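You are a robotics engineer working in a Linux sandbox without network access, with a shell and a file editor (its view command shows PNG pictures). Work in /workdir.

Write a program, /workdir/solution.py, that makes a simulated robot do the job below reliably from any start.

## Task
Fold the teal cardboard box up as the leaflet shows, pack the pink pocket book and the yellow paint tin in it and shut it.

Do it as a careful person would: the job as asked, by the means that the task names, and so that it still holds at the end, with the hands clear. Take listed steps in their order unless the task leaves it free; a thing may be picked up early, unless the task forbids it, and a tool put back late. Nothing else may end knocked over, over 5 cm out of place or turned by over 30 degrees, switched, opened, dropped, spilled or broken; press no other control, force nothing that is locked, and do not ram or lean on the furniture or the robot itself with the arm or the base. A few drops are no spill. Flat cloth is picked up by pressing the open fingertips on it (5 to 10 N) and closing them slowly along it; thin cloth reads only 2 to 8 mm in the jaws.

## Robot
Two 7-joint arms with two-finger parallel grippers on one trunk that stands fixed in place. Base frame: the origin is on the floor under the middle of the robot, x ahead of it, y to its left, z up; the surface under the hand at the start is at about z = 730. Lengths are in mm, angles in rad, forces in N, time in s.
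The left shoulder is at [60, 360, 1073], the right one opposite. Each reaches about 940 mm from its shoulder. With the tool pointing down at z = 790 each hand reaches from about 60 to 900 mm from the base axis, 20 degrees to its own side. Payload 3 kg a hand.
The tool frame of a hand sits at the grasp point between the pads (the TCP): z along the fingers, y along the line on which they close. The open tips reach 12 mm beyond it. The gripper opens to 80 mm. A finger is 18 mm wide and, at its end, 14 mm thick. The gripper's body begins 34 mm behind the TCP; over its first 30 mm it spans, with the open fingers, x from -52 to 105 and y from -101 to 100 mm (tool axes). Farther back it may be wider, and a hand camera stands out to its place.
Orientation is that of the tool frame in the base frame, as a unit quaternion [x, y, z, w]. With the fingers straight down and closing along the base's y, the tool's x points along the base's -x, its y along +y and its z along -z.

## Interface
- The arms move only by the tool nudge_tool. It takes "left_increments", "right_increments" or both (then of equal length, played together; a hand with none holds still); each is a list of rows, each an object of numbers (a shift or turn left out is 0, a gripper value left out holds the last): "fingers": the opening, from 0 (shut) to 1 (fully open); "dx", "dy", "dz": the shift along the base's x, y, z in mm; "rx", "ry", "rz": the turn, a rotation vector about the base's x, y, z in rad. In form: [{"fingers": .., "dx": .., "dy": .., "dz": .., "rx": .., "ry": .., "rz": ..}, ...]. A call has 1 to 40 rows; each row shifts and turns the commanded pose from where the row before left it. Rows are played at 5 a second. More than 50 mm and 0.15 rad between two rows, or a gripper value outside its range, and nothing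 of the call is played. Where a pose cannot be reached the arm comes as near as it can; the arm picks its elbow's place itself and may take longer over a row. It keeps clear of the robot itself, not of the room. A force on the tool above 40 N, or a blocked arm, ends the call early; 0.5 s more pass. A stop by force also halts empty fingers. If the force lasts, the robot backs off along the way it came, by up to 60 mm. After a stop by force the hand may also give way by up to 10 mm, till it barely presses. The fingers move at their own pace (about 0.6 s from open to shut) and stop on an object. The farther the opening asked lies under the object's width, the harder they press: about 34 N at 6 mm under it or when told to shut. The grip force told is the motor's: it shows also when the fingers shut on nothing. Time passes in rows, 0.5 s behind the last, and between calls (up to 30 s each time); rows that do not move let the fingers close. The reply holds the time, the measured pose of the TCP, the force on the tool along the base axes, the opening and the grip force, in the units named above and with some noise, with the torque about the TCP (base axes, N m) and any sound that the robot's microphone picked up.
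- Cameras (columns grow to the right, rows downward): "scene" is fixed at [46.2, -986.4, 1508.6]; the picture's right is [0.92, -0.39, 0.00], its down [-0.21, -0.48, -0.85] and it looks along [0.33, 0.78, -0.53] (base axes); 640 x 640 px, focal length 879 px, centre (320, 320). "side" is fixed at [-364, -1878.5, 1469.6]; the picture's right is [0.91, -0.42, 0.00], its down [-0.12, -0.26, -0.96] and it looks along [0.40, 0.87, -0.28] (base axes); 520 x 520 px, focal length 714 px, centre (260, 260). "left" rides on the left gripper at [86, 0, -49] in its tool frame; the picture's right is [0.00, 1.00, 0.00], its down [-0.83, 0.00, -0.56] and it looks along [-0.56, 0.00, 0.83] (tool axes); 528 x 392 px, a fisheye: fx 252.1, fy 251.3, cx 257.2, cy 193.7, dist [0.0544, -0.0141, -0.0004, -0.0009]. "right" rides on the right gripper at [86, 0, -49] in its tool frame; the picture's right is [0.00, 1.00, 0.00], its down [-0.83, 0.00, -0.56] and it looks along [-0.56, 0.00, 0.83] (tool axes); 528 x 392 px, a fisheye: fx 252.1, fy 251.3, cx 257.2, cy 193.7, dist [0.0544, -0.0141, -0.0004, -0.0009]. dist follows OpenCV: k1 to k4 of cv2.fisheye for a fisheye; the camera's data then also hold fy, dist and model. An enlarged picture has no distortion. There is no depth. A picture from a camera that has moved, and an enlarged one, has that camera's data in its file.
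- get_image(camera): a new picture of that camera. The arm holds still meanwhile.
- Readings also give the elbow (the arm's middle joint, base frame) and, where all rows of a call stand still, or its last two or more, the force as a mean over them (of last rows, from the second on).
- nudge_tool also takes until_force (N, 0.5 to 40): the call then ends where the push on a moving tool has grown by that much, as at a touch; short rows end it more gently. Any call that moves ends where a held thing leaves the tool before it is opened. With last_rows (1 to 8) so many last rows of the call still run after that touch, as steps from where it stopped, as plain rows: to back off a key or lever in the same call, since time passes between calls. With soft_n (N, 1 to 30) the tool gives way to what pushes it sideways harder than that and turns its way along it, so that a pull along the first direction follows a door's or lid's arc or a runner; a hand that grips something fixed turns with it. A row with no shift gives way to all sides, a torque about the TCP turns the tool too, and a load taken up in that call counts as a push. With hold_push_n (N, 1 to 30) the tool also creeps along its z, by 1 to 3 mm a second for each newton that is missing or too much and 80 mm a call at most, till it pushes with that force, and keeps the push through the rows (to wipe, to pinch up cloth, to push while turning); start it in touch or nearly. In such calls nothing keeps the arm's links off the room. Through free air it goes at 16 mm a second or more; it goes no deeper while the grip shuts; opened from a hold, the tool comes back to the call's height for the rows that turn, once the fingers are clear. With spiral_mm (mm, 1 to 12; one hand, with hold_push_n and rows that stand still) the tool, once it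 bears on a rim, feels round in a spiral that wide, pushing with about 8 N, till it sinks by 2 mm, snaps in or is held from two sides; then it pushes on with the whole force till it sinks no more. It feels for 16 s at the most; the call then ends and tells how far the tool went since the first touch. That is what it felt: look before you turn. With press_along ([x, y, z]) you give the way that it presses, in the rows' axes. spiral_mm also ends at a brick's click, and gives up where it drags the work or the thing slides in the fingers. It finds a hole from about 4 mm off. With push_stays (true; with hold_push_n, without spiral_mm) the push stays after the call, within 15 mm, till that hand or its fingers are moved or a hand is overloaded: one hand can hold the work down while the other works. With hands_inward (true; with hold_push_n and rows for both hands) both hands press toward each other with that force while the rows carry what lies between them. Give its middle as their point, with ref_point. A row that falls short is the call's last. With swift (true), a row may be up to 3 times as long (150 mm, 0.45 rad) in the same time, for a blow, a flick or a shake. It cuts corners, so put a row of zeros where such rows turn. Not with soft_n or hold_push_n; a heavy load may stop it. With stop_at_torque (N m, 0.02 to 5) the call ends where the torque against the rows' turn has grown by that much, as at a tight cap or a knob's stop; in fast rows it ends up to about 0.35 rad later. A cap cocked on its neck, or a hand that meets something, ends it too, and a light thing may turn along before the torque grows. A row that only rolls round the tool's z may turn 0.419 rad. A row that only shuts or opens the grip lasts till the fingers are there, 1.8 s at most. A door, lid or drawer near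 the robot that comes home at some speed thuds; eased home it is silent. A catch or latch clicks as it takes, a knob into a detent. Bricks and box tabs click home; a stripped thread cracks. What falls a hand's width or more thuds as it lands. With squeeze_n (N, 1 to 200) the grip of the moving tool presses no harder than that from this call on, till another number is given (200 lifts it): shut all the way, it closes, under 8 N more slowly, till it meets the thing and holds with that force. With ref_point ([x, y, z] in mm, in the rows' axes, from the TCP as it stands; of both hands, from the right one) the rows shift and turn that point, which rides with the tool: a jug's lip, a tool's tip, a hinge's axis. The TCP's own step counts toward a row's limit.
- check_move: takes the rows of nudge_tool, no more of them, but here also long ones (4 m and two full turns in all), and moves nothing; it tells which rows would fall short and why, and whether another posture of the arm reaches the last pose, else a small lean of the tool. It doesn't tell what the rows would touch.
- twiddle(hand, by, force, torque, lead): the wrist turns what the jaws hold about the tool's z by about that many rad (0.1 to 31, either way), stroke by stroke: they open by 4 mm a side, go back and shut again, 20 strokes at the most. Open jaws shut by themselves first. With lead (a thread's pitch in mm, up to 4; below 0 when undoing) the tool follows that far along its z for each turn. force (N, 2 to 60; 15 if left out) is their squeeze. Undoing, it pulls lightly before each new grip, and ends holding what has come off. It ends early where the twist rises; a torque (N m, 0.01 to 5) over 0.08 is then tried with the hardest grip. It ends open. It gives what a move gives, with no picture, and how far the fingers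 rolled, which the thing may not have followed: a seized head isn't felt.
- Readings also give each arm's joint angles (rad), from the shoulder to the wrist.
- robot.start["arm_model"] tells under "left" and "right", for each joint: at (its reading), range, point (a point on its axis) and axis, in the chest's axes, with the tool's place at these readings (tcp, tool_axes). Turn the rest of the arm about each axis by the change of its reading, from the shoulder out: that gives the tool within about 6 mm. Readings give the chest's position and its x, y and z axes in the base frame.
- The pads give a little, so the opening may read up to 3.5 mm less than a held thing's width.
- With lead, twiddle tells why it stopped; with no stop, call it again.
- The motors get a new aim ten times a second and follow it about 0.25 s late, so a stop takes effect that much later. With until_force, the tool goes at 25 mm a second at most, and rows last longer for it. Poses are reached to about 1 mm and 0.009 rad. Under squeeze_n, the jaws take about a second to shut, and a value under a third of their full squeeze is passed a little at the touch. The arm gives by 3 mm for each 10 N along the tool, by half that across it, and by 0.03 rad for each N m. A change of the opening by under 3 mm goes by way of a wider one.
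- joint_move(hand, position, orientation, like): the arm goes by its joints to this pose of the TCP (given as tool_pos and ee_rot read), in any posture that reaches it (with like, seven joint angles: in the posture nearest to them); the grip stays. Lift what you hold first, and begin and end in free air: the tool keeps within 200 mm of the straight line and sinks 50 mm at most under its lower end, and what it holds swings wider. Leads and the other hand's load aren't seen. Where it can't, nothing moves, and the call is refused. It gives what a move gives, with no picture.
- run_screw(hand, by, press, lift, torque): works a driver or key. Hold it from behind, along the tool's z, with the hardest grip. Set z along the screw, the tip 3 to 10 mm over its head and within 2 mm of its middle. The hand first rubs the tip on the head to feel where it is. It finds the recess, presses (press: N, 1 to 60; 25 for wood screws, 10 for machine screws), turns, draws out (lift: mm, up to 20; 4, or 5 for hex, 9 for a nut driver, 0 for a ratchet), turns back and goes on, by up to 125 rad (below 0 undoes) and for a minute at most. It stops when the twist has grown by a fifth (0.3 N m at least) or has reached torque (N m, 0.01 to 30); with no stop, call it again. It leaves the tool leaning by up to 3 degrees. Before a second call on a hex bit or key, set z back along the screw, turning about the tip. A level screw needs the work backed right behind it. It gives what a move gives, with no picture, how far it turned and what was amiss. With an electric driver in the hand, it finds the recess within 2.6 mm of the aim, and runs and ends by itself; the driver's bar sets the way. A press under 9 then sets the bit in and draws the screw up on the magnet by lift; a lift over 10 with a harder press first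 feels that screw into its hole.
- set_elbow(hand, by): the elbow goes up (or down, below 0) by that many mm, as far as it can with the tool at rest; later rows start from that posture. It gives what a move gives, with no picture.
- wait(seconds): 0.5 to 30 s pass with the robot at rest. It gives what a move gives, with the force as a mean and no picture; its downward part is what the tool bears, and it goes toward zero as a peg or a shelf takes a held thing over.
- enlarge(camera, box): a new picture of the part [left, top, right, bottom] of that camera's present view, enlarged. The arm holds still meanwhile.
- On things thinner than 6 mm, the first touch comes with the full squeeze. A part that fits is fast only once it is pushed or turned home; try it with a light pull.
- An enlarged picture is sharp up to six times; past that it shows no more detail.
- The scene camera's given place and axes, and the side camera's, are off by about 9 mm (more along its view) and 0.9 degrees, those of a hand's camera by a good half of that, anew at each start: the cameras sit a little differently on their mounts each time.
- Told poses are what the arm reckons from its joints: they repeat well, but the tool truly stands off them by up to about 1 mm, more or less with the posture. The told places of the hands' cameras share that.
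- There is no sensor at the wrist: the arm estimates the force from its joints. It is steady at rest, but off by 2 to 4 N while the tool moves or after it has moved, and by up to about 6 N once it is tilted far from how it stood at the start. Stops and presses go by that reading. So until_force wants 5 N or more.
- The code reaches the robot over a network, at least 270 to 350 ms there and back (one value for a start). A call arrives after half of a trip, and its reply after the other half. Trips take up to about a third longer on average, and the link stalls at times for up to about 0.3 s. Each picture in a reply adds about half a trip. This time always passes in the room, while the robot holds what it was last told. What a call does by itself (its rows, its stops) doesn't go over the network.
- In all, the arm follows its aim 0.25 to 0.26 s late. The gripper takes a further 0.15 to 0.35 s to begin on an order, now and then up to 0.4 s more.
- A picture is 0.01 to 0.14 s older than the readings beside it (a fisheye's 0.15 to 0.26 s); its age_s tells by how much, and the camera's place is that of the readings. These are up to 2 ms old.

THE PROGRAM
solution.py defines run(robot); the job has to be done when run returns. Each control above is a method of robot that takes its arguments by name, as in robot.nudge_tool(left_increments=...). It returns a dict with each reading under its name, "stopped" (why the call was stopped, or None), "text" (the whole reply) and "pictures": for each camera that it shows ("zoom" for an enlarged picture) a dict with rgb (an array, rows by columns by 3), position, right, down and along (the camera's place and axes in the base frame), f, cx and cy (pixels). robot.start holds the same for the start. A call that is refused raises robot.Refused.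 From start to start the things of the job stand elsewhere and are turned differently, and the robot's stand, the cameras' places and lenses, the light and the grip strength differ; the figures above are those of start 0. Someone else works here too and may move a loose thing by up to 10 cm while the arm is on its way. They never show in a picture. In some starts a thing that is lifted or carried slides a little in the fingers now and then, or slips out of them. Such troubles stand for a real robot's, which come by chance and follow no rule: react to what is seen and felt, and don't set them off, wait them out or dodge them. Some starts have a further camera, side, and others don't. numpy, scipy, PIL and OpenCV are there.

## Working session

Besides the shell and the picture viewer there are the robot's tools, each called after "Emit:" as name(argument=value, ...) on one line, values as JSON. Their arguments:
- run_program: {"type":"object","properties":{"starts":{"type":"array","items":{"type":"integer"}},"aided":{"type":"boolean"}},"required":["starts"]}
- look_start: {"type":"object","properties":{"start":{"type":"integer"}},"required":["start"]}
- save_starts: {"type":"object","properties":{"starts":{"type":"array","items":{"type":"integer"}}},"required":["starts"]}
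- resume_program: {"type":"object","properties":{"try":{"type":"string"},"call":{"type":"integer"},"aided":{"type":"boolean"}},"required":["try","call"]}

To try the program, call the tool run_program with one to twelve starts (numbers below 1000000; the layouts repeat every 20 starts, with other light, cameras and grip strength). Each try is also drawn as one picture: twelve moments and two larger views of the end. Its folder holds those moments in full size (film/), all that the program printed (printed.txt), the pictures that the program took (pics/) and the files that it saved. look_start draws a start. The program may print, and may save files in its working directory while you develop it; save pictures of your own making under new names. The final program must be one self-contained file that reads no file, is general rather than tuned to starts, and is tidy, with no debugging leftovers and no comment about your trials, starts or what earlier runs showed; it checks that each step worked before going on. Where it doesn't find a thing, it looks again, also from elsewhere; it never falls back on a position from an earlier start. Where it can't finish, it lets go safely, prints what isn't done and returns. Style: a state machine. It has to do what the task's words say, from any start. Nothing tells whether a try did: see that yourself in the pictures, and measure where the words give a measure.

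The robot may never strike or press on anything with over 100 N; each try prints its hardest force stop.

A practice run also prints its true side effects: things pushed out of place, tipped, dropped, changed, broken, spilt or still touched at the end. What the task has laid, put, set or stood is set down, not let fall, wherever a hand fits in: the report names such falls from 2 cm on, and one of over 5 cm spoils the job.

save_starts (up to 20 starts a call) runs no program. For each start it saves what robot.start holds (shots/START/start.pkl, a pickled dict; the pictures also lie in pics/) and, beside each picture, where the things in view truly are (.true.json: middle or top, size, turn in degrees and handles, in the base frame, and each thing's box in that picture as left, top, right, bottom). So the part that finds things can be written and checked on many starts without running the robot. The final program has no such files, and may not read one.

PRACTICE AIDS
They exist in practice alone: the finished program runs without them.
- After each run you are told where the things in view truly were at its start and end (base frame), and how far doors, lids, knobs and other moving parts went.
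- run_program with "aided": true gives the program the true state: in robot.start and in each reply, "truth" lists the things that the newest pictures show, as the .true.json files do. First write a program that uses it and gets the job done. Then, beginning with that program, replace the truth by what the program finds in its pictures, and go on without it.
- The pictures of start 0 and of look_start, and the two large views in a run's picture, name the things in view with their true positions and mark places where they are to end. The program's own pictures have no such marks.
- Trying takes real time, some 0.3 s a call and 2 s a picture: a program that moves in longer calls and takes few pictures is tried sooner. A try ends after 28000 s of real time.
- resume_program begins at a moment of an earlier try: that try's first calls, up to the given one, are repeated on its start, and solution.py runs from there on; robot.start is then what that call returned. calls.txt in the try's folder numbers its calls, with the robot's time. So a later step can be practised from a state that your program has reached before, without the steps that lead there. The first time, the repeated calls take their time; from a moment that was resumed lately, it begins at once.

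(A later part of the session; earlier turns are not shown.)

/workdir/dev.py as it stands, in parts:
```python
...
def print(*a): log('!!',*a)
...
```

View /workdir/runs/084_start1001/film/10_760s.png

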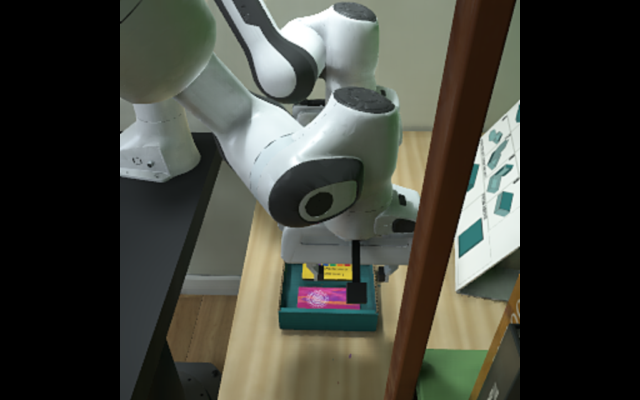

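```bash
cd /workdir && cat p/h_job.py
```

```text
# ---------------------------------------------------------------- the job

class State(Enum):
    SURVEY = 'find the box'
    INSPECT = 'see how far the box is folded'
    PLACE = 'lay the box square'
    SIDE = 'fold a side wall up'
    EAR = 'fold an ear in'
    ROLL = 'fold the front wall over the ears'
    LATCH = 'press the tabs of the front wall home'
    WING = 'fold a wing of the lid up'
    FLAP = 'fold the flap of the lid up'
    FIND = 'pack'
    SLIDE = 'slide'
    CARRY = 'carry'
    SHUT = 'shut the lid'
    DONE = 'done'


Step = namedtuple('Step', 'state subject', defaults=((),))
ATTEMPTS = {State.SURVEY: 8, State.INSPECT: 60, State.FIND: 25, State.SLIDE: 12, State.CARRY: 8, State.PLACE: 8}
ASIDE = {State.WING: 154, State.FLAP: 154, State.FIND: 54, State.SHUT: 54}
FRONT_WALL, LID = ('front', 'top', 'inner'), ('back', 'lid')
ROLLED = {'front': 89.5, 'top': 88, 'inner': 91, ('side', NEAR): 89, ('side', FAR): 89,
          ('ear', NEAR, FRONT): 89.5, ('ear', FAR, FRONT): 89.5}
UNROLLED = [dict(zip(FRONT_WALL, (angle, curl, curl))) for angle in range(0, 61, 4) for curl in (0, 20, 40, 55)
            if angle > 36 or not curl]


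def describe(step):
    return ' the '.join([step.state.value] + [part.name for part in step.subject if isinstance(part, Item)])


class Job:
    """The state machine. Each state does one step and names the next; INSPECT and FIND check the work."""

    def __init__(self, robot):
        self.arms = Arms(robot)
        self.box = self.table = None
        self.doubted = None         # the box as it was thought to lie when a close look gainsaid that
        self.outcomes = [{}]        # how the last step may have left the folds, the hoped-for way first
        self.tops = {name: [] for name in PANELS}   # how far each panel has been pushed over
        self.spots, self.packed = {}, set()
        self.attempts = Counter()

    def run(self, step=Step(State.SURVEY)):
        while step.state is not State.DONE:
            self.attempts[step] += 1
            if self.attempts[step] > ATTEMPTS.get(step.state, 5):
                return self.give_up(step)
            try:
                step = getattr(self, step.state.name.lower())(*step.subject) or Step(State.INSPECT)
            except (Trouble, self.arms.robot.Refused) as trouble:
                print(f'Could not {describe(step)}: {trouble}. Looking again.')
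                step = Step(State.INSPECT if self.box and step.state is not State.INSPECT else State.SURVEY)
        print('The box is folded, packed and shut.')

    def give_up(self, step):
        with suppress(Trouble, self.arms.robot.Refused):
            self.let_go(120)
        steps = [step] + ([rest for rest, done in self.checklist() if not done] if self.box else [])
        print('Not done:', '; '.join(dict.fromkeys(map(describe, steps))) + '.')

    # ---- looking and deciding

    def let_go(self, height=80):
        """Open hands that pinch, and lift both off the work; if they are hindered, part them."""
        arms = self.arms
        widths = {hand: arms.aimed(hand).width or min(80, arms.measured(hand).width + 22) for hand in (FRONT, BACK)}
        arms.go({hand: [arms.shifted(hand, 0, width=width)] * 4
                 for hand, width in widths.items() if not arms.aimed(hand).width})
        try:
            arms.go({hand: arms.rise(hand, height) for hand in widths if arms.aimed(hand).place[2] < height - 8})
        except Trouble:
            arms.go({hand: [arms.shifted(hand, (0, 30 * hand, 10), 4)] for hand in widths})
            raise

    def stand(self, poses):
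        """Bring the hands through free air to these poses, turning each wrist the way its range allows."""
        self.let_go()
        ways = {}
        for hand, pose in poses.items():
            start = self.arms.aimed(hand)
            first, last = (wrap(hand * np.degrees(np.arctan2(axes[1, 0], axes[0, 0])) - 140) + 140
                           for axes in (start.axes, pose.axes))
            between = pose._replace(place=(start.place + pose.place) / 2, axes=aim(hand * (first + last) / 2))
            ways[hand] = [between, pose] if abs(last - first) > 150 else [pose]
        self.arms.go(ways)

    def headroom(self):
        """How high the box may stand."""
        if self.box and any('back' in outcome for outcome in self.outcomes):
            return 175
        return self.box.corners()[:, 2].max(initial=TABLE_Z + WALL_TOP) - TABLE_Z if self.box else WALL_TOP

    def overlook(self, box):
        """Pictures of the box from above its two ends, near enough not to see a raised flap edge on."""
        self.arms.frame = ROOM
        x, z = max(box['x'], 490), max(170, self.headroom() + 35)
        ys = {hand: np.clip(hand * box['y'] + 204, 60, 150) if self.tops['flap'] else 150 for hand in (RIGHT, LEFT)}
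        poses = {hand: Pose(vec(x, hand * y, z), abreast(hand, 0), 80) for hand, y in ys.items()}
        if self.arms.aimed(RIGHT).place[2] > self.arms.aimed(LEFT).place[2] + 150:
            self.stand({LEFT: poses[LEFT]})
        self.stand(poses)
        return self.arms.views()

    def survey(self):
        arms = self.arms
        arms.frame = ROOM
        x = 330 + 90 * ((self.attempts[Step(State.SURVEY)] - 1) % 2)
        self.stand({hand: Pose(vec(x, 190 * hand, 350), aim(180, 12), 80) for hand in (RIGHT, LEFT)})
        views = arms.views()
        if self.box:
            yaws = self.box['yaw'] + np.arange(-60, 61, 3)
            found = [search_box(views, self.box.changed(outcome), yaws) for outcome in (self.outcomes[0], {})]
        else:
            found = [search_box(views, ROOM, range(-180, 180, 3))]
            self.table = survey_table(views)
        if not (any(found) and self.table):
            raise Trouble('it is not in view')
        box = max((fit_box(views, box, POSE_DOUBT) for box in found if box), key=lambda fit: fit[1])[0]
        self.box = box if self.box else self.calibrate(box, views)
        for item in (BOOK, TIN):
            spots = [spot for view in views if (spot := locate(view, item, self.table))]
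            self.spots[item] = max(spots, key=lambda spot: spot.whole, default=None)

    def calibrate(self, box, views):
        """Find how the cameras sit on the hands, from pictures of the flat blank taken far and near."""
        arms = self.arms
        views += self.overlook(box)
        arms.frame = box.changed({'yaw': box['yaw'] - wrap(box['yaw'], 180)})
        x = min(0, self.table.far - 120 - box['x'])
        arms.go({hand: [Pose(vec(x - 10 + 30 * hand, 90 * hand, 110), abreast(hand), 80)] for hand in (FRONT, BACK)})
        views += arms.views()
        mounts = dict(arms.mounts)
        box, share = fit_box(views, box, POSE_DOUBT, mounts, (16, 12, 7, 4, 2))
        if share < 0.7:
            raise Trouble('the pictures of it do not agree')
        arms.mounts, self.table = mounts, survey_table(views[:4]) or self.table
        return box

    def fold_doubts(self, box):
        """The panels that may have turned in the last step, each with about how far."""
        for name, panel in PANELS.items():
            if box['front'] > 80 and name in ROLLED:
                continue
            if any(name in outcome for outcome in self.outcomes):
                yield name, 3
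            elif name[0] == 'ear' and box[panel.parent] > 60 and box[name] < 30:
                yield name, 2
            elif box[name]:
                yield name, 1

    def inspect(self):
        views = self.overlook(self.box)
        box = fit_box(views, self.box.changed(self.outcomes[0]), POSE_DOUBT, reaches=(18, 10, 5, 3))[0]
        box = likeliest(views, [self.box.changed({**outcome, **{name: box[name] for name in POSE_DOUBT}})
                                for outcome in self.outcomes])
        box, share = fit_box(views, box, {**POSE_DOUBT, **dict(self.fold_doubts(box))}, reaches=(4, 2))
        if share < 0.3 or self.stray(views, box) > 1100:
            raise Trouble('it is not where it was')
        self.box = self.arms.frame = box
        self.outcomes = [{}]
        if box['back'] < 15:
            self.packed = {item for item in self.packed
                           if any((spot := locate(view, item, self.table)) and in_box(spot, box) for view in views)}
        return self.next_step()

    def stands(self, panel, least):
        """Whether the panel rests at that angle; a little less will do for one that was pushed over again."""
        return self.box[panel] > least - 6 * len(self.tops[panel][1:])

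    def folds(self):
        """The folding steps in their order, each with whether the box shows it done."""
        box = self.box
        rolled = box['front'] > 80
        yield Step(State.SIDE, (NEAR,)), rolled or box['side', NEAR] > 30
        yield Step(State.SIDE, (FAR,)), rolled or box['side', FAR] > 65
        for side in (NEAR, FAR):
            begun = any(box['ear', side, end] > 30 for side in (NEAR, FAR) for end in (FRONT, BACK))
            yield Step(State.SIDE, (side,)), rolled or self.stands(('side', side), 76 if begun else 82)
        for side, end in (FAR, FRONT), (FAR, BACK), (NEAR, BACK), (NEAR, FRONT):
            yield Step(State.EAR, (side, end)), (rolled and end == FRONT) or self.stands(('ear', side, end), 78)
        yield Step(State.ROLL), rolled
        yield Step(State.LATCH), rolled and self.attempts[Step(State.LATCH)] > (self.arms.clicks < 2)
        for side in (NEAR, FAR):
            yield Step(State.WING, (side,)), box['back'] > 15 or self.stands(('wing', side), 90.5)
        yield Step(State.FLAP), box['back'] > 15 or self.stands('flap', 70)

    def folded(self):
        return all(done for _, done in self.folds())

    def checklist(self):
        box = self.box
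        if not self.folded():
            for item, spot in self.spots.items():
                yield Step(State.FIND, (item,)), not (spot and in_the_way(item, spot, work_pose(box, self.table)))
        yield from self.folds()
        for item in (BOOK, TIN):
            yield Step(State.FIND, (item,)), item in self.packed
        yield Step(State.SHUT), box['back'] > 74 and box['back'] + box['lid'] > 173

    def next_step(self):
        """The first step that is not done, or the laying of the box for it."""
        box, step = self.box, next((step for step, done in self.checklist() if not done), Step(State.DONE))
        if step.state is State.FIND and not self.folded() or box['back'] > 15:
            return step
        lifts = step.state in (State.SIDE, State.WING) and box[(step.state.name.lower(), *step.subject)] < 15
        side, aside = step.subject[0] if lifts else 0, ASIDE.get(step.state)
        least, most = leeway(self.table, side)
        handy = least < box['x'] < most and distance(box, work_pose(box, self.table, side, aside)) < 25
        return step if handy else Step(State.PLACE, (side, aside))

    def approach(self, poses, left=38, right=34):
        """Bring the hands over the box, splayed that far, and make sure that it has not been moved meanwhile."""
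        for hand in poses:
            self.arms.splay(hand, left if self.arms.arm(hand) == 'left' else right)
        self.stand(poses)
        self.confirm()

    def stray(self, views, box):
        return max(stray_card(view, box, self.table) for view in views)

    def confirm(self):
        """Make sure that the box lies where it was seen, more leniently if the last doubt was groundless."""
        views = self.arms.views()
        box, share = fit_box(views, self.box, POSE_DOUBT, reaches=(8, 4))
        leniency = 3 if self.doubted and np.linalg.norm(self.doubted.origin - self.box.origin) < 3 else 1
        moved = max(0.2 / (share + 0.01), distance(box, self.box) / 5, self.stray(views, box) / 800) > leniency
        self.doubted = self.box if moved else None
        if moved:
            raise Trouble('the box seems to have moved')

    def expect(self, names, hoped, others):
        self.outcomes = [dict(zip(names, np.atleast_1d(angles))) for angles in [hoped, *others]]

    def top(self, panel, usual, rest):
        """How far to push a panel over for it to rest at that angle; farther if it fell short before."""
        short, tops = rest - self.box[panel], self.tops[panel]
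        tops.append(min(tops[-1] + short / SPRING_BACK, usual + 8) if tops and short < 20 else usual)
        self.expect([panel], rest, range(-6, 106, 6))
        return tops[-1]

    # ---- folding

    def place(self, side, aside):
        arms, box, goal = self.arms, self.box, work_pose(self.box, self.table, side, aside)
        first, second, twist = (42, 238, 12) if box['front'] > 15 else (-106, 170, 0)
        tips = {FRONT: (Tip(aim(180), AJAR), first), BACK: (Tip(turn(Z, twist) @ abreast(BACK, 8), AJAR), second)}
        self.approach({hand: tip.at((0, y, 80)) for hand, (tip, y) in tips.items()}, 30, 34)
        arms.go({hand: tip.land((0, y, CARD), 4) for hand, (tip, y) in tips.items()})
        shift, angle = box.from_base(goal.origin), box.mirror * (goal['yaw'] - box['yaw'])
        shift += np.clip(shift, -SLACK, SLACK) * X
        arms.go({hand: dragging(arms.aimed(hand), shift / CLING, angle / CLING) for hand in tips})
        self.box = goal

    def crease(self, panel, *splays, **manner):
        """Hold the box down, and raise the panel if it lies flat. Gives its crease and its angle."""
        crease = Crease(self.arms, panel)
        self.approach(crease.hover(), *splays)
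        crease.hold()
        if self.box[panel] > 15:
            return crease, self.box[panel]
        self.expect([panel], 0, range(6, 50, 6))
        if not crease.pick(**manner) and panel != 'front':
            raise Trouble('the finger slid off its edge')
        return crease, 24

    def side(self, side):
        panel = 'side', side
        if self.box[panel] > 15 and self.box['side', -side] > 65:
            crease = Crease(self.arms, panel)
            self.approach({**crease.hover(), -crease.hand: wall_grip(-crease.hand, -side, 62, 32)})
            grip_wall(self.arms, -crease.hand, -side)
            self.arms.go({-crease.hand: [self.arms.shifted(-crease.hand, -4 * Z, 2)]})
            crease.fold(self.box[panel], self.top(panel, 153, 86), 10)
        else:
            crease, start = self.crease(panel)
            self.expect([panel], 46 if side == NEAR else 76, range(0, 90, 6))
            crease.fold(start, *((96, 0) if side == NEAR else (140, 8)))

    def ear(self, side, end):
        poses = {end: ear_finger(side, end, -15, 62, 8), -end: wall_grip(-end, side, 62, 32)}
        self.approach(poses, 35 + 3 * side, 35 - 5 * side)
        grip_wall(self.arms, -end, side)
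        fold_ear(self.arms, side, end, self.top(('ear', side, end), 155, 86))

    def roll(self):
        crease, _ = self.crease('front', 30, 25, top=45, preloads=(3.5, 6))
        self.outcomes = [ROLLED] + UNROLLED
        curl = self.box['top'] + self.box['inner']
        if curl < 70:
            curl_front(self.arms, crease, self.box['front'])
        else:
            recurl_front(self.arms, self.box['front'], curl)
        pinch_front(self.arms)

    def latch(self):
        self.approach({FRONT: Tip(aim(180), 1).at((0, -73, 90))}, 30, 25)
        self.outcomes = [ROLLED] + UNROLLED
        latch_front(self.arms)

    def wing(self, side):
        crease, start = self.crease(('wing', side), 37, 31)
        crease.fold(start, self.top(('wing', side), 163, 94), 6)

    def flap(self):
        crease, start = self.crease('flap', 30, 38)
        crease.tip = Tip(aim(180, 6, 6), AJAR).flank(-Y)
        crease.fold(start, self.top('flap', 135, 78), 6)

    def shut(self):
        arms, brace = self.arms, Tip(abreast(FRONT, 18), 78, MIDDLE)
        hover = wing_grip(0, 26, 74) if self.box['back'] < 15 else Pose(vec(18, 290, 210), abreast(BACK, 0), 30)
        self.approach({FRONT: brace.at((96, -80, 85)), BACK: hover}, 34 + self.box.mirror, 34 - self.box.mirror)
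        arms.go({FRONT: brace.land((96, -75.2, WALL_TOP + 1), 7)})
        self.expect(LID, (88, 93), [(back, lid) for back in range(0, 91, 4) for lid in (0, 45)]
                    + [(back, lid) for back in (55, 70, 88) for lid in range(30, 91, 3)])
        if self.box['back'] < 15:
            lift_lid(arms)
        swing_lid(arms)
        tuck_flap(arms)

    # ---- packing

    def neighbour(self, item):
        """Points that cover the other item."""
        other = TIN if item is BOOK else BOOK
        return footprint(other, self.spots[other]) if self.spots[other] else np.empty((0, 3))

    def sight(self, item):
        """Look for the item with the left hand's camera, noting the other item too if it shows."""
        view = self.arms.view(LEFT)
        for thing in (BOOK, TIN):
            spot = locate(view, thing, self.table)
            if spot and np.isfinite(self.box.cast(spot.place + 10 * Z, -Z[None])[0]):
                spot = locate(view, thing, self.table, CARD)
            if thing is item or spot and spot.whole:
                self.spots[thing] = spot
        return self.spots[item]

    def search(self, item):
        """Look down from over the place where the item was last seen, then from over the rest of the table."""
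        arms, table, spot = self.arms, self.table, self.spots[item]
        if arms.frame is not ROOM:
            arms.frame = ROOM
            arms.splay(LEFT, -5)
            self.stand({RIGHT: Pose(vec(330, -225, 400), aim(180, 12), 80)})
        places = [(table.near + x, y) for x in (150, 330) for y in (table.left, 150, -50)]
        for attempt in range(9):
            x, y = spot.place[:2] if spot else places[attempt % len(places)]
            place = vec(max(x, 440), min(y + 60, table.left - 170), self.headroom() + 100)
            self.stand({LEFT: Pose(place + attempt % 3 * vec(35, -10, 15), SIDEWAYS, 80)})
            spot = self.sight(item)
            if spot and spot.whole:
                return spot
        raise Trouble('it is not in view')

    def find(self, item):
        spot = self.search(item)
        if not self.folded():
            return in_the_way(item, spot, work_pose(self.box, self.table)) and Step(State.SLIDE, (item,))
        if in_slot(item, spot, self.box):
            self.packed.add(item)
            return TIN not in self.packed and Step(State.FIND, (TIN,))
        near = in_box(spot, self.box) and not askew(spot, self.box)
        handy = graspable(item, spot, self.box, self.table, self.neighbour(item))
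        return Step(State.CARRY if handy and not near else State.SLIDE, (item,))

    def close_in(self, item, tip):
        """Hover over the item and measure it from there. Gives None if it has been moved meanwhile."""
        before = self.spots[item]
        self.stand({LEFT: tip.at(ROOM.from_base(before.place) + 66 * Z, width=80)})
        spot = self.sight(item)
        if spot and not spot.whole and self.attempts[Step(State.FIND, (item,))] > 3:
            spot = before if gap(spot.place[None], footprint(item, before, -12)) < 8 else None
        stayed = spot and spot.whole and np.linalg.norm(spot.place - before.place) < 12
        return spot if stayed and abs(wrap(spot.yaw - before.yaw, 180)) < 8 else None

    def slide(self, item):
        arms, box, place = self.arms, self.box, self.spots[item].place
        lean, off_wall = np.interp(reach(place), (220, 310), (20, 4)), np.clip(place[1] + 70 - self.table.left, 0, 21)
        tip = Tip(aim(270, lean), AJAR, MIDDLE - off_wall * X).flank(X)
        if spot := self.close_in(item, tip):
            if in_box(spot, box) and self.folded():
                goal = berth(box, (LANDINGS if askew(spot, box) else SLOTS)[item])
            else:
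                box = box if self.folded() else work_pose(box, self.table)
                goal = free_spot(item, spot, box, self.table, self.neighbour(item))
            arms.go({LEFT: tip.land(ROOM.from_base(spot.place) + item.height * Z, 4)})
            self.spots[item] = goal
            arms.go({LEFT: dragging(arms.aimed(LEFT), (goal.place - spot.place) / CLING)})
        return Step(State.FIND, (item,))

    def carry(self, item):
        arms, spot = self.arms, self.spots[item]
        camera = bearing(spot.place, spot.yaw)
        if spot := self.close_in(item, Tip(aim(camera), 0)):
            tip = Tip(aim(camera + wrap(spot.yaw - camera, 180)), 0)
            place, opening = ROOM.from_base(spot.place), item.width + 16
            grip, lifted = place + GRIP_HEIGHT * Z, vec(*place[:2], CARRY_HEIGHT + GRIP_HEIGHT)
            if arms.go({LEFT: [tip.at(grip, 5, opening)]}, until_force=10):
                raise Trouble('a finger came down on something')
            arms.go({LEFT: [tip.at(grip)] * 4})
            if not holds(arms, LEFT, item):
                raise Trouble('it is not between the fingers')
            try:
                arms.go({LEFT: [tip.at(lifted, 12)]})
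                self.stow(item)
            except Trouble:
                if holds(arms, LEFT, item):
                    arms.go({LEFT: arms.rise(LEFT, lifted[2] + TIP) + [tip.at(lifted, 25)]})
                    set_down(arms, LEFT, item, tip, place)
                raise
        return Step(State.FIND, (item,))

    def stow(self, item):
        """Set the held item down in the box, and push it on to its place if the fingers had no room there."""
        arms, box = self.arms, self.box
        tip = Tip(aim(180 + wrap(box['yaw'], 180)), 0)

        def inside(y, height=0):
            return ROOM.from_base(berth(box, y).place) + height * Z

        if holds(arms, LEFT, item):
            arms.go({LEFT: [tip.at(inside(LANDINGS[item], CARRY_HEIGHT + GRIP_HEIGHT - CARD), 25)]})
        if not holds(arms, LEFT, item):
            raise Trouble('it slipped out of the fingers')
        self.confirm()
        set_down(arms, LEFT, item, tip, inside(LANDINGS[item]))
        self.spots[item] = berth(box, SLOTS[item])
        if LANDINGS[item] != SLOTS[item]:
            tip, behind = Tip(tip.axes, AJAR).flank(-box.axes[:, 1]), LANDINGS[item] + item.width / 2 + 8
            arms.go({LEFT: [tip.at(inside(behind, 50), 10), tip.at(inside(behind, GRIP_HEIGHT), 8),
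                            tip.at(inside(SLOTS[item] + item.width / 2, GRIP_HEIGHT), 3),
                            tip.at(inside(behind, GRIP_HEIGHT), 10)]})


def run(robot):
    Job(robot).run()
```

```bash
cd /workdir && cat p/f_fold.py p/g_pack.py
```

```text
# ---------------------------------------------------------------- folding

SIDE_X, WALL_Y, WALL_TOP = 81.5, 76.7, 51
SPRING_BACK = 0.62      # share of a crease's turn that stays

Lift = namedtuple('Lift', 'hand hinge length axes holder hold_at')
LIFTS = {
    ('side', NEAR): Lift(FRONT, (-SIDE_X, -28), 48, abreast(FRONT, 12, 5), Tip(abreast(BACK), 36), (46, 28)),
    ('side', FAR): Lift(BACK, (SIDE_X, 28), 48, abreast(BACK, 12, -5), Tip(abreast(FRONT), 36), (-46, -28)),
    'front': Lift(FRONT, (-42, -WALL_Y), 103.4, aim(180, -6, 4), Tip(aim(0, 6), 78), (14, 75)),
    ('wing', NEAR): Lift(BACK, (-77.5, 236), 39.5, abreast(BACK, 14, 5), Tip(abreast(FRONT, 12), 20), (55, 140)),
    ('wing', FAR): Lift(FRONT, (77.5, 182), 39.5, abreast(FRONT, 10, -6), Tip(abreast(BACK, 14), 40), (-10, 255)),
    'flap': Lift(BACK, (30, 267.6), 40, aim(180, 6, -4), Tip(abreast(FRONT, 12), 40), (-10, 138)),
}


class Crease:
    """A panel that turns up from the table, and the hand that works it with the outside of a finger."""

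    def __init__(self, arms, panel):
        self.arms, self.lift = arms, LIFTS[panel]
        self.hand, self.length = self.lift.hand, self.lift.length
        self.hinge, self.outward = vec(*self.lift.hinge, 0), -PANELS[panel].normals[0]
        self.tip = Tip(self.lift.axes, AJAR).flank(-self.outward)

    def at(self, out, up, step=FAST):
        return self.tip.at(self.hinge + out * self.outward + up * Z, step)

    def behind(self, angle, preload=0, step=FAST):
        """The finger holding the panel at that angle: against its rim, or on its face once past upright."""
        reach, overlap = (self.length - preload, 9) if angle < 87 else (self.length - 9, 0)
        up = reach * sin(angle) + CARD / 2 * (1 - cos(angle)) - overlap
        return self.at(reach * cos(angle) + CARD / 2 * sin(angle), max(2.5, up), step)

    def hover(self):
        return {self.hand: self.at(self.length + 5, 62), -self.hand: self.lift.holder.at((*self.lift.hold_at, 70))}

    def hold(self):
        """Press the card down, drawing toward the working hand and against the arm's creep from its shoulder."""
        tip, place = self.lift.holder, vec(*self.lift.hold_at, CARD)
        pressed = place + vec(-3.3, -2.3 * self.hand, -12) + 2 * self.outward
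        self.arms.go({-self.hand: tip.land(place, 2) + [tip.at(pressed, 1.5)]})

    def pick(self, top=50, preloads=(5, 5)):
        """Raise the flat panel by pressing on its cut edge and drawing the finger up along its arc."""
        arms, hand, length = self.arms, self.hand, self.length
        arms.go({hand: self.tip.land(self.hinge + (length + 5) * self.outward, 2)})
        self.hinge[2] = arms.touch(hand, self.tip)[2]
        climb = max(0, 0.3 * (arms.frame.axes @ self.outward)[0])
        arms.go({hand: [self.at(length + 5, -0.2), self.at(length, -0.2, 2),
                        self.at(length - preloads[0], -0.2 - climb * preloads[0], 1.5)]})
        rim = (arms.touch(hand, self.tip) - self.hinge) @ self.outward
        self.hinge += (rim + 1 - length) * self.outward

        def arc(angle, preload):
            reach = length - preload
            return self.at(reach * cos(angle) + CARD / 2 * sin(angle) - 1,
                           reach * sin(angle) + CARD / 2 * (1 - cos(angle)) - climb * preload * cos(angle))

        arms.go({hand: [arc(angle, np.interp(angle, (2, top), preloads)) for angle in np.linspace(2, top, 13)]})
        lifted = (arms.measured(hand).place - arms.aimed(hand).place) @ self.outward > 1.3
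        arms.go({hand: [arc(top * share, preloads[0] / 2) for share in (0.85, 0.7, 0.55)]
                 + [self.at(length + out, length * 0.35) for out in (1, 4)]})
        return lifted

    def fold(self, start, top, dwell):
        """Push the raised panel over to the top angle, let the crease set, and ease off."""
        start = max(14, 0.75 * start)
        self.arms.go({self.hand: [self.behind(start, -7), self.behind(start, 0, 3)]
                      + [self.behind(angle, np.interp(angle, (30, 75), (4, 0))) for angle in np.arange(start, top, 7)]
                      + [self.behind(top)]})
        if dwell:
            self.arms.wait(dwell)
        free = 0.42 * top - 8
        self.arms.go({self.hand: [self.behind(angle) for angle in np.linspace(top - 10, free, 8)]
                      + [self.at(self.length * cos(free) + 3, self.length + 14)]})


def wall_grip(hand, side, height, width, step=FAST):
    tip = Tip(abreast(hand, 12, 3 * side), width)
    return tip.at((side * (SIDE_X + 0.05 * height), 46 * hand, height), step)


def grip_wall(arms, hand, side):
    arms.go({hand: [wall_grip(hand, side, 16, 32, 15)] + [wall_grip(hand, side, 16, 0)] * 4})
    if not 0.5 < arms.measured(hand).width < 6:
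        raise Trouble('the side wall is not between the fingers')


def ear_finger(side, end, angle, height=30, gap=0, step=FAST):
    along, across = vec(-side * sin(angle), end * cos(angle), 0), vec(side * cos(angle), end * sin(angle), 0)
    gap += CARD / 2 + 17 * abs(cos(angle)) + 9 * abs(sin(angle))
    tip = Tip(abreast(end, 12, 6) if side == NEAR else abreast(end, 8), AJAR, MIDDLE)
    return tip.at(vec(83 * side, 73 * end, height) + 40 * along + gap * across, step)


def fold_ear(arms, side, end, top):
    def sweep(first, last, count):
        return [ear_finger(side, end, angle) for angle in np.linspace(first, last, count)]

    arms.go({end: [ear_finger(side, end, -15, 30, 8, 12)] + sweep(-10, 90, 9) + sweep(100, top, 7)
             + sweep(top, top, 14) + sweep(top - 15, 70, 6) + [ear_finger(side, end, 70, 62)]})


def pad(y, z, width, roll=0, lean=-6, step=FAST):
    """The hand astride the front wall, placed by the pad of the finger that ends up inside the box."""
    return Tip(aim(180, lean, roll), width).flank(Y, 0).at((LIFTS['front'].hinge[0], y, z), step)


def inner_wall(curl, reach):
    """The y and z of a point on the front wall's inner part, when the wall stands and is curled by that angle."""
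    parts = (6.7, curl / 2), (reach, curl), (CARD / 2, curl - 90)
    return vec(-WALL_Y, WALL_TOP - CARD / 2) + sum(length * vec(sin(angle), cos(angle)) for length, angle in parts)


def curl_front(arms, crease, start):
    """Stand the front wall up, and lead its inner part over the ears."""
    def rising(angle, preload, step=FAST):
        reach = crease.length - preload
        y = crease.hinge[1] - reach * cos(angle) - CARD / 2 * sin(angle)
        return pad(y - 14, max(3, reach * sin(angle) - 11), 52, step=step)

    start = np.clip(start - 4, 10, 60)
    arms.go({FRONT: [rising(start, -10)] * 4 + [rising(start, 0, 4)]
             + [rising(angle, np.interp(angle, (10, 60), (1, 4))) for angle in np.arange(start + 4, 91, 5)]})
    arms.go({FRONT: [pad(*(inner_wall(curl, 40) - (14, 0)), 52) for curl in range(20, 91, 10)]
             + [pad(*inner_wall(curl, 34), width, step=4)
                for curl, width in ((105, 54), (120, 48), (135, 38), (150, 28))]})


def recurl_front(arms, wall, start):
    """Stand up a front wall that is curled already with the outer finger, and lead it on with the inner one."""
    def astride(y, z, width, roll, step=FAST):
        return pad(y + width * cos(roll), z + width * sin(roll), width, -roll, step=step)

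    def curling(curl, gap=0):
        y, z = inner_wall(curl, 34) + (0, gap)
        span = vec(y + 78.5, max(0, z - 40))
        return -78.5, min(z, 40), np.linalg.norm(span), np.degrees(np.arctan2(span[1], span[0]))

    def rising(angle, height=0, step=4):
        return astride(-78.5 - 48 * cos(angle), 48 * sin(angle) - 8 + height, 80, curling(start, 5)[3], step)

    arms.go({FRONT: [rising(wall - 12, 50, FAST), rising(wall - 12, 0, 12)]
             + [rising(angle) for angle in np.linspace(wall - 6, 90, 8)]})
    y, z, width, roll = curling(start, 5)
    arms.go({FRONT: [astride(y, z, between, roll) for between in [*np.linspace(76, width, 10), width, width]]})
    arms.go({FRONT: [astride(*curling(curl), 2) for curl in np.linspace(start + 10, 150, 3)]})


def pinch_front(arms):
    """Close the front wall's two parts on the ears, and push them down till the tabs click."""
    arms.go({BACK: arms.rise(BACK, 75) + [arms.shifted(BACK, (120, 30, 70))]})
    arms.go({FRONT: [pad(-51, min(16, arms.aimed(FRONT).place[2] - TIP), 33, 4, 0, 3), pad(-52, 7, 33, 8, 0, 3)]})
    for width, roll, height in (25, 7.5, 8), (19, 5, 11), (13, 2, 14):
        arms.go({FRONT: [pad(-78 + width - 18 * sin(roll), height, width, roll, 0, 2)] * 2})
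    clicks = arms.clicks
    for _ in range(3):
        arms.go({FRONT: [pad(-73.2, 16, 0, 0, 0, 3)] * 4})
        closed = arms.measured(FRONT).width < 13
        for height, roll in (8, 4), (6, 7), (4, 9):
            if closed and arms.clicks == clicks and arms.force(FRONT)[2] < 24:
                arms.go({FRONT: [pad(-73.2 - 9 * sin(roll), height, 0, roll, 0, 1)] * 3})
        if arms.clicks > clicks or not closed:
            break
        arms.go({FRONT: [arms.shifted(FRONT, 3 * Z, 2, 14)] * 3 + [pad(-66.2, 16, 14, 0, 0, 3)]})
    widths = arms.measured(FRONT).width + vec(6, 6, 16, 30, 50, 50)
    arms.go({FRONT: [arms.shifted(FRONT, 3 * Z, 2, width) for width in widths]})
    if not closed:
        raise Trouble('its inner part has caught')


def latch_front(arms):
    """Press the doubled wall down till its tabs click into the floor."""
    tip = Tip(aim(180), 1)
    arms.go({FRONT: [tip.at((0, -73, 75))] + tip.land((0, -73, WALL_TOP), 0) + [tip.at((0, -73, 43), 1)] * 3})


def wing_grip(angle, width, height=31, step=FAST):
    """The hand at the near wing, when the lid and the back wall have risen by that angle."""
    place = -76, WALL_Y + 153 * cos(angle) - height * sin(angle), \
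        CARD / 2 + (153 + angle / 30) * sin(angle) + height * cos(angle)
    return Tip(aim(90, 3, -0.55 * angle), width, 3 * Z).at(place, step)


def lift_lid(arms):
    """Pull the flat lid up by its near wing, so that it stays off the table."""
    arms.go({BACK: [wing_grip(0, 26, step=15)] + [wing_grip(0, 0)] * 5}, squeeze_n=15)
    arms.go({BACK: [wing_grip(angle, 0) for angle in [*np.linspace(3, 62, 16), *np.linspace(56, 32, 5)]]
             + [wing_grip(32, 26)] * 4 + [wing_grip(32, 26, 79, 15)]})


def lid_finger(slope, reach, depth=0, step=FAST, lean=10, width=50, x=0):
    """The fingers on the outside of the lid, that far from its hinge, when the back wall stands."""
    place = x, WALL_Y - reach * cos(slope) + CARD / 2 * sin(slope), \
        WALL_TOP - CARD / 2 + reach * sin(slope) + CARD / 2 * cos(slope) - depth
    return Tip(abreast(BACK, lean), width, NOSE).at(place, step)


def swing_lid(arms):
    """Push the raised lid from behind till the back wall stands and the lid slopes over the box."""
    tip = Tip(abreast(BACK, 3), 30, NOSE)

    def rising(angle, gap=0, step=FAST):
        return tip.at((18, WALL_Y + (192.4 + gap) * cos(angle), 191 * sin(angle) - 12.5), step)

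    arms.go({BACK: [tip.at((18, 290, 150)), rising(14, 12), rising(14, 0, 5)]
             + [rising(angle) for angle in np.linspace(17, 90, 20)]
             + [lid_finger(slope, np.interp(slope, (42, 66), (80, 134)), lean=14, width=30, x=18)
                for slope in np.linspace(86, 42, 14)]
             + [lid_finger(38, 45, 1, 8)]}, squeeze_n=200)


def tuck_flap(arms):
    """Lower the lid with one hand while the other bends the flap in past the front wall."""
    def nose(y, z, step=FAST):
        return Tip(abreast(FRONT, 10), 44, NOSE).at((0, y, z), step)

    arms.go({FRONT: [arms.shifted(FRONT, 12 * Z, 4), arms.shifted(FRONT, (0, -50, 14), 30)]})
    arms.go({BACK: [lid_finger(slope, 45, 1.5, 2) for slope in (32, 26, 21)], FRONT: [nose(-115, 64)]})
    arms.go({FRONT: [nose(-95, 64)] + [nose(y, z, 3) for y, z in ((-86, 63), (-78, 59), (-70, 56.5), (-64, 56))]})
    arms.go({BACK: [lid_finger(14, 45, 3, 1.5), lid_finger(10, 45, 3.5, 1.5)]})
    arms.go({FRONT: [nose(-72, 56, 3), nose(-90, 60, 20)]})
    arms.go({BACK: [lid_finger(5, 45, 4, 1.5), lid_finger(0, 45, 4, 1.5)]})
    arms.go({FRONT: [nose(-80, 75), nose(-48, 70), nose(-48, 50, 3)]})
    arms.wait(15)
    arms.go({BACK: [arms.shifted(BACK, 12 * Z, 2), arms.shifted(BACK, (0, 50, 60))]})
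    arms.go({FRONT: [arms.shifted(FRONT, 24 * Z, 2)]})


# ---------------------------------------------------------------- moving things about

GRIP_HEIGHT = 8         # of the fingertips over an item's underside
CARRY_HEIGHT = 62       # of an item's underside, over the walls
HAND_REACH = 115        # from the TCP to the ends of the gripper's body
SHOULDER = vec(60, 360)
CLING = 0.94            # share of the fingertips' way that the card follows
SLACK = 3               # how far the arms give before it begins to
SHARES = {BOOK: (-63, 1), TIN: (-63, 73)}   # the stretch of the box, along y, that each item may take
SLOTS = {BOOK: -31, TIN: 42}                # where it is meant to lie
LANDINGS = {BOOK: -12, TIN: 42}             # where it is set down, with room for the fingers
SIDEWAYS = aim(270)
FOLDING_ROOM = (((-180, -140), (180, 275)), ((-90, -220), (90, 317)),
                ((-80, -295), (5, 0)), ((-5, 0), (65, 370)))
PACKING_ROOM = (((-115, -100), (150, 310)),)


def leeway(table, side):
    """The range of x in which the box leaves room for a finger at its edge on that side, or else for both arms."""
    ranges = {NEAR: (table.near + 138, np.inf), FAR: (-np.inf, table.far - 213)}
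    return ranges.get(side, (min(348, table.far - 207), table.far - 180))


def work_pose(box, table, side=0, aside=None):
    """The box as it is to lie: square to the robot, with room on that side, and that far toward the FRONT hand."""
    x = np.clip(470, table.near + 150, table.near + 161 + 7 * box.mirror)
    x = min(x, np.clip(362, table.far - 225, table.far - 195))
    x = np.clip(x, *(vec(*leeway(table, side)) + (5, -5)))
    y = -box.mirror * aside if aside else -box.mirror * np.interp(x, (390, 470), (15, 35)) - 12
    return box.changed({'x': x, 'y': y, 'yaw': box['yaw'] - wrap(box['yaw'], 180)})


def distance(box, other):
    return np.linalg.norm(box.corners() - other.corners(), axis=1).max()


def dragging(pose, shift, angle=0):
    """The way of a hand that moves with a thing, which shifts and turns about the frame's origin."""
    count = 1 + int(np.hypot(np.linalg.norm(shift) / 2.2, angle / 0.8))
    return [Pose(share * shift + turn(Z, share * angle) @ pose.place, turn(Z, share * angle) @ pose.axes, pose.width)
            for share in [*np.linspace(0, 1, count + 1), 1]]


def in_the_way(item, spot, box):
    points = box.from_base(footprint(item, spot))[:, :2]
    room = PACKING_ROOM if box['flap'] > 45 else FOLDING_ROOM
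    return any(np.all((points > low) & (points < high), 1).any() for low, high in room)


def in_box(spot, box):
    return np.all(np.abs(box.from_base(spot.place)[:2]) < 65)


def askew(spot, box):
    return abs(wrap(spot.yaw - box['yaw'], 180)) > 4


def berth(box, y):
    return Spot(box.to_base(vec(0, y, CARD)), box['yaw'], True)


def in_slot(item, spot, box):
    """Whether the item lies in its part of the box, clear of where the wings and the flap go."""
    x, y, _ = box.from_base(footprint(item, spot)).T
    least, most = SHARES[item]
    return np.abs(x).max() < 69 and least < y.min() and y.max() < most


def gap(points, others):
    return cdist(points[:, :2], others[:, :2]).min(initial=np.inf)


def reach(place):
    """How far a place lies from under the left shoulder."""
    return np.linalg.norm(place[:2] - SHOULDER)


def graspable(item, spot, box, table, neighbour, spare=0):
    """Whether the hand has room to take the item; neighbour covers the other item."""
    across = turn(Z, spot.yaw)[:, 1]
    fingers = spot.place + np.outer((item.width / 2 + vec(8, 22, 8, 22)) * (1, 1, -1, -1), across)
    above = spot.place + 1000 * Z
    return (spot.place[1] < table.left - HAND_REACH - spare and reach(spot.place) > 305 + spare
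            and gap(spot.place[None], table.leaflet) > 80 + spare
            and gap(fingers, neighbour) > 13 + spare
            and box.cast(above, (fingers - above) / 1000)[0].min() > 993)


def free_spot(item, spot, box, table, neighbour):
    """The nearest place on the table to which the item can slide, to lie handy and out of the way."""
    shifts = lattice(np.arange(-200, 201, 10), np.arange(-200, 201, 10)).reshape(-1, 3)
    covered = footprint(item, spot)
    for spare in 12, 4:
        room = min(spare - 2, gap(covered, neighbour))
        padded = item._replace(length=item.length + 2 * spare, width=item.width + 2 * spare)
        for shift in sorted(shifts, key=np.linalg.norm):
            goal = spot._replace(place=spot.place + shift)
            if (goal.place[0] > table.near + 58 + spare and graspable(item, goal, box, table, neighbour, spare)
                    and not in_the_way(padded, goal, box)
                    and all(gap(covered + share * shift, neighbour) >= room for share in np.linspace(0.2, 1, 5))):
                return goal
    raise Trouble(f'there is no free place for the {item.name}')


def bearing(place, yaw):
    """The bearing of the left hand's camera along that line which its wrist can take there."""
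    least = 100 + np.degrees(np.arctan2(*(place[:2] - SHOULDER)[::-1]))
    return least + (yaw - least) % 180


def holds(arms, hand, item):
    return not arms.aimed(hand).width and abs(arms.measured(hand).width - item.width + 1) < 6


def set_down(arms, hand, item, tip, place):
    """Lower the held item till it stands on something, and let go of it."""
    place = vec(*place) + GRIP_HEIGHT * Z
    arms.go({hand: [tip.at(place + 12 * Z, 5), tip.at(place - 4 * Z, 2)]}, until_force=7)
    if holds(arms, hand, item) and arms.touch(hand, tip)[2] > place[2] + 13:
        raise Trouble(f'the {item.name} met something on its way down')
    arms.go({hand: [arms.shifted(hand, 0, width=item.width + 6)] * 4 + arms.rise(hand, 80, item.width + 6)})
```

```bash
cd /workdir && ls tmp | grep -i -E "leaf|zoom" | head; ls runs | head -5; ls runs/001*/pics | head -20
```

```text
002_start12
003_start0
004_start6
005_start6
006_start6ls: cannot access 'runs/001*/pics': No such file or directory
```

```bash
cd /workdir && find . -name "*zoom*" | head -20; ls pics | head; ls tmp | wc -l; ls src; ls bak | tail -20
```

```text
./runs/059_start16/pics/165_zoom.json
./runs/059_start16/pics/175_zoom.json
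./runs/059_start16/pics/175_zoom.png
./runs/059_start16/pics/165_zoom.png
./runs/047_start16/pics/104_zoom.png
./runs/047_start16/pics/104_zoom.json
./runs/035_start16/pics/030_zoom.json
./runs/035_start16/pics/030_zoom.png
./runs/057_start16/pics/166_zoom.json
./runs/057_start16/pics/174_zoom.json
./runs/057_start16/pics/166_zoom.png
./runs/057_start16/pics/174_zoom.png
./runs/011_start16/pics/065_zoom.json
./runs/011_start16/pics/062_zoom.png
./runs/011_start16/pics/060_zoom.json
./runs/011_start16/pics/067_zoom.png
./runs/011_start16/pics/055_zoom.json
./runs/011_start16/pics/062_zoom.json
./runs/011_start16/pics/065_zoom.png
./runs/011_start16/pics/060_zoom.png
60
d1.py
e1.py
e10.py
e11.py
e12.py
e13.py
e14.py
e15.py
e16.py
e17.py
e18.py
e19.py
e2.py
e20.py
e21.py
e22.py
e23.py
e24.py
e25.py
e26.py
e3.py
e4.py
e5.py
e6.py
e7.py
e8.py
e9.py
s1.py
s2.py
s3.py
s4.py
s5.py
xlib.py
ylib.py
p070
p081
p084
solution084.py
```

```bash
cd /workdir && ls runs | head -30; ls runs/002_start12/pics runs/003_start0/pics runs/004_start6/pics; find runs/00* shots start0 -name "*zoom*.png"; ls tmp
```

```text
002_start12
003_start0
004_start6
005_start6
006_start6
007_start6
008_start6
009_start6
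010_start16
011_start16
012_start16
013_start16
014_start16
015_start16
016_start16
017_start16
018_start16
019_start16
020_start16
021_start16
022_start16
023_start16
024_start16
025_start16
026_start16
027_start16
028_start16
029_start16
030_start16
031_start16
runs/002_start12/pics:
000_left.json
000_left.png
000_right.json
000_right.png
000_scene.json
000_scene.png
000_side.json
000_side.png
002_scene.json
002_scene.png

runs/003_start0/pics:
000_left.json
000_left.png
000_right.json
000_right.png
000_scene.json
000_scene.png
000_side.json
000_side.png
002_right.json
002_right.png
003_zoom.json
003_zoom.png
004_zoom.json
004_zoom.png
005_zoom.json
005_zoom.png
006_zoom.json
006_zoom.png
007_zoom.json
007_zoom.png
009_zoom.json
009_zoom.png
011_right.json
011_right.png
012_zoom.json
012_zoom.png
013_zoom.json
013_zoom.png
015_zoom.json
015_zoom.png
016_zoom.json
016_zoom.png
017_zoom.json
017_zoom.png
018_zoom.json
018_zoom.png
019_zoom.json
019_zoom.png

runs/004_start6/pics:
000_left.json
000_left.png
000_right.json
000_right.png
000_scene.json
000_scene.png
000_side.json
000_side.png
002_zoom.json
002_zoom.png
runs/003_start0/pics/004_zoom.png
runs/003_start0/pics/005_zoom.png
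runs/003_start0/pics/018_zoom.png
runs/003_start0/pics/012_zoom.png
runs/003_start0/pics/007_zoom.png
runs/003_start0/pics/009_zoom.png
runs/003_start0/pics/016_zoom.png
runs/003_start0/pics/006_zoom.png
runs/003_start0/pics/013_zoom.png
runs/003_start0/pics/003_zoom.png
runs/003_start0/pics/017_zoom.png
runs/003_start0/pics/019_zoom.png
runs/003_start0/pics/015_zoom.png
runs/004_start6/pics/002_zoom.png
runs/005_start6/pics/007_zoom.png
runs/005_start6/pics/006_zoom.png
runs/005_start6/pics/003_zoom.png
runs/005_start6/pics/002_zoom.png
runs/006_start6/pics/057_zoom.png
runs/006_start6/pics/027_zoom.png
runs/006_start6/pics/019_zoom.png
runs/007_start6/pics/033_zoom.png
runs/007_start6/pics/025_zoom.png
a.png
a22.png
b.png
comp.py
e.py
e1.py
e2.py
e3.py
e4.py
e5.py
e6.py
e7.py
est.py
g1.py
geo.py
ikfit.py
m0.png
m1.txt
m12.png
m18.png
m2.txt
m6.png
o.py
o2.py
opt_0.pkl
opt_106.pkl
opt_12.pkl
opt_13.pkl
opt_14.pkl
opt_16.pkl
opt_19.pkl
opt_2.pkl
opt_3.pkl
opt_6.pkl
opt_7.pkl
opt_9.pkl
ov.py
p1.py
rect.png
rect.py
rect0.png
sil.py
summ.py
t1.py
t10.py
t2.py
t20.py
t21.py
t22.py
t23.py
t24.py
t25.py
t3.py
t4.py
t5.py
t6.py
t7.py
t8.py
t9.py
top.py
```

```bash
cd /workdir && python3 -c "
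from PIL import Image
import glob
fs=sorted(glob.glob('runs/003_start0/pics/*zoom.png'))[:6]
W=Image.new('RGB',(1500,800))
for i,f in enumerate(fs):
    im=Image.open(f); print(f,im.size); im.thumbnail((500,400)); W.paste(im,((i%3)*500,(i//3)*400))
W.save('tmp/leaf_m.png')"
```

```text
runs/003_start0/pics/003_zoom.png (528, 528)
runs/003_start0/pics/004_zoom.png (528, 528)
runs/003_start0/pics/005_zoom.png (528, 528)
runs/003_start0/pics/006_zoom.png (528, 528)
runs/003_start0/pics/007_zoom.png (528, 528)
runs/003_start0/pics/009_zoom.png (528, 528)
```

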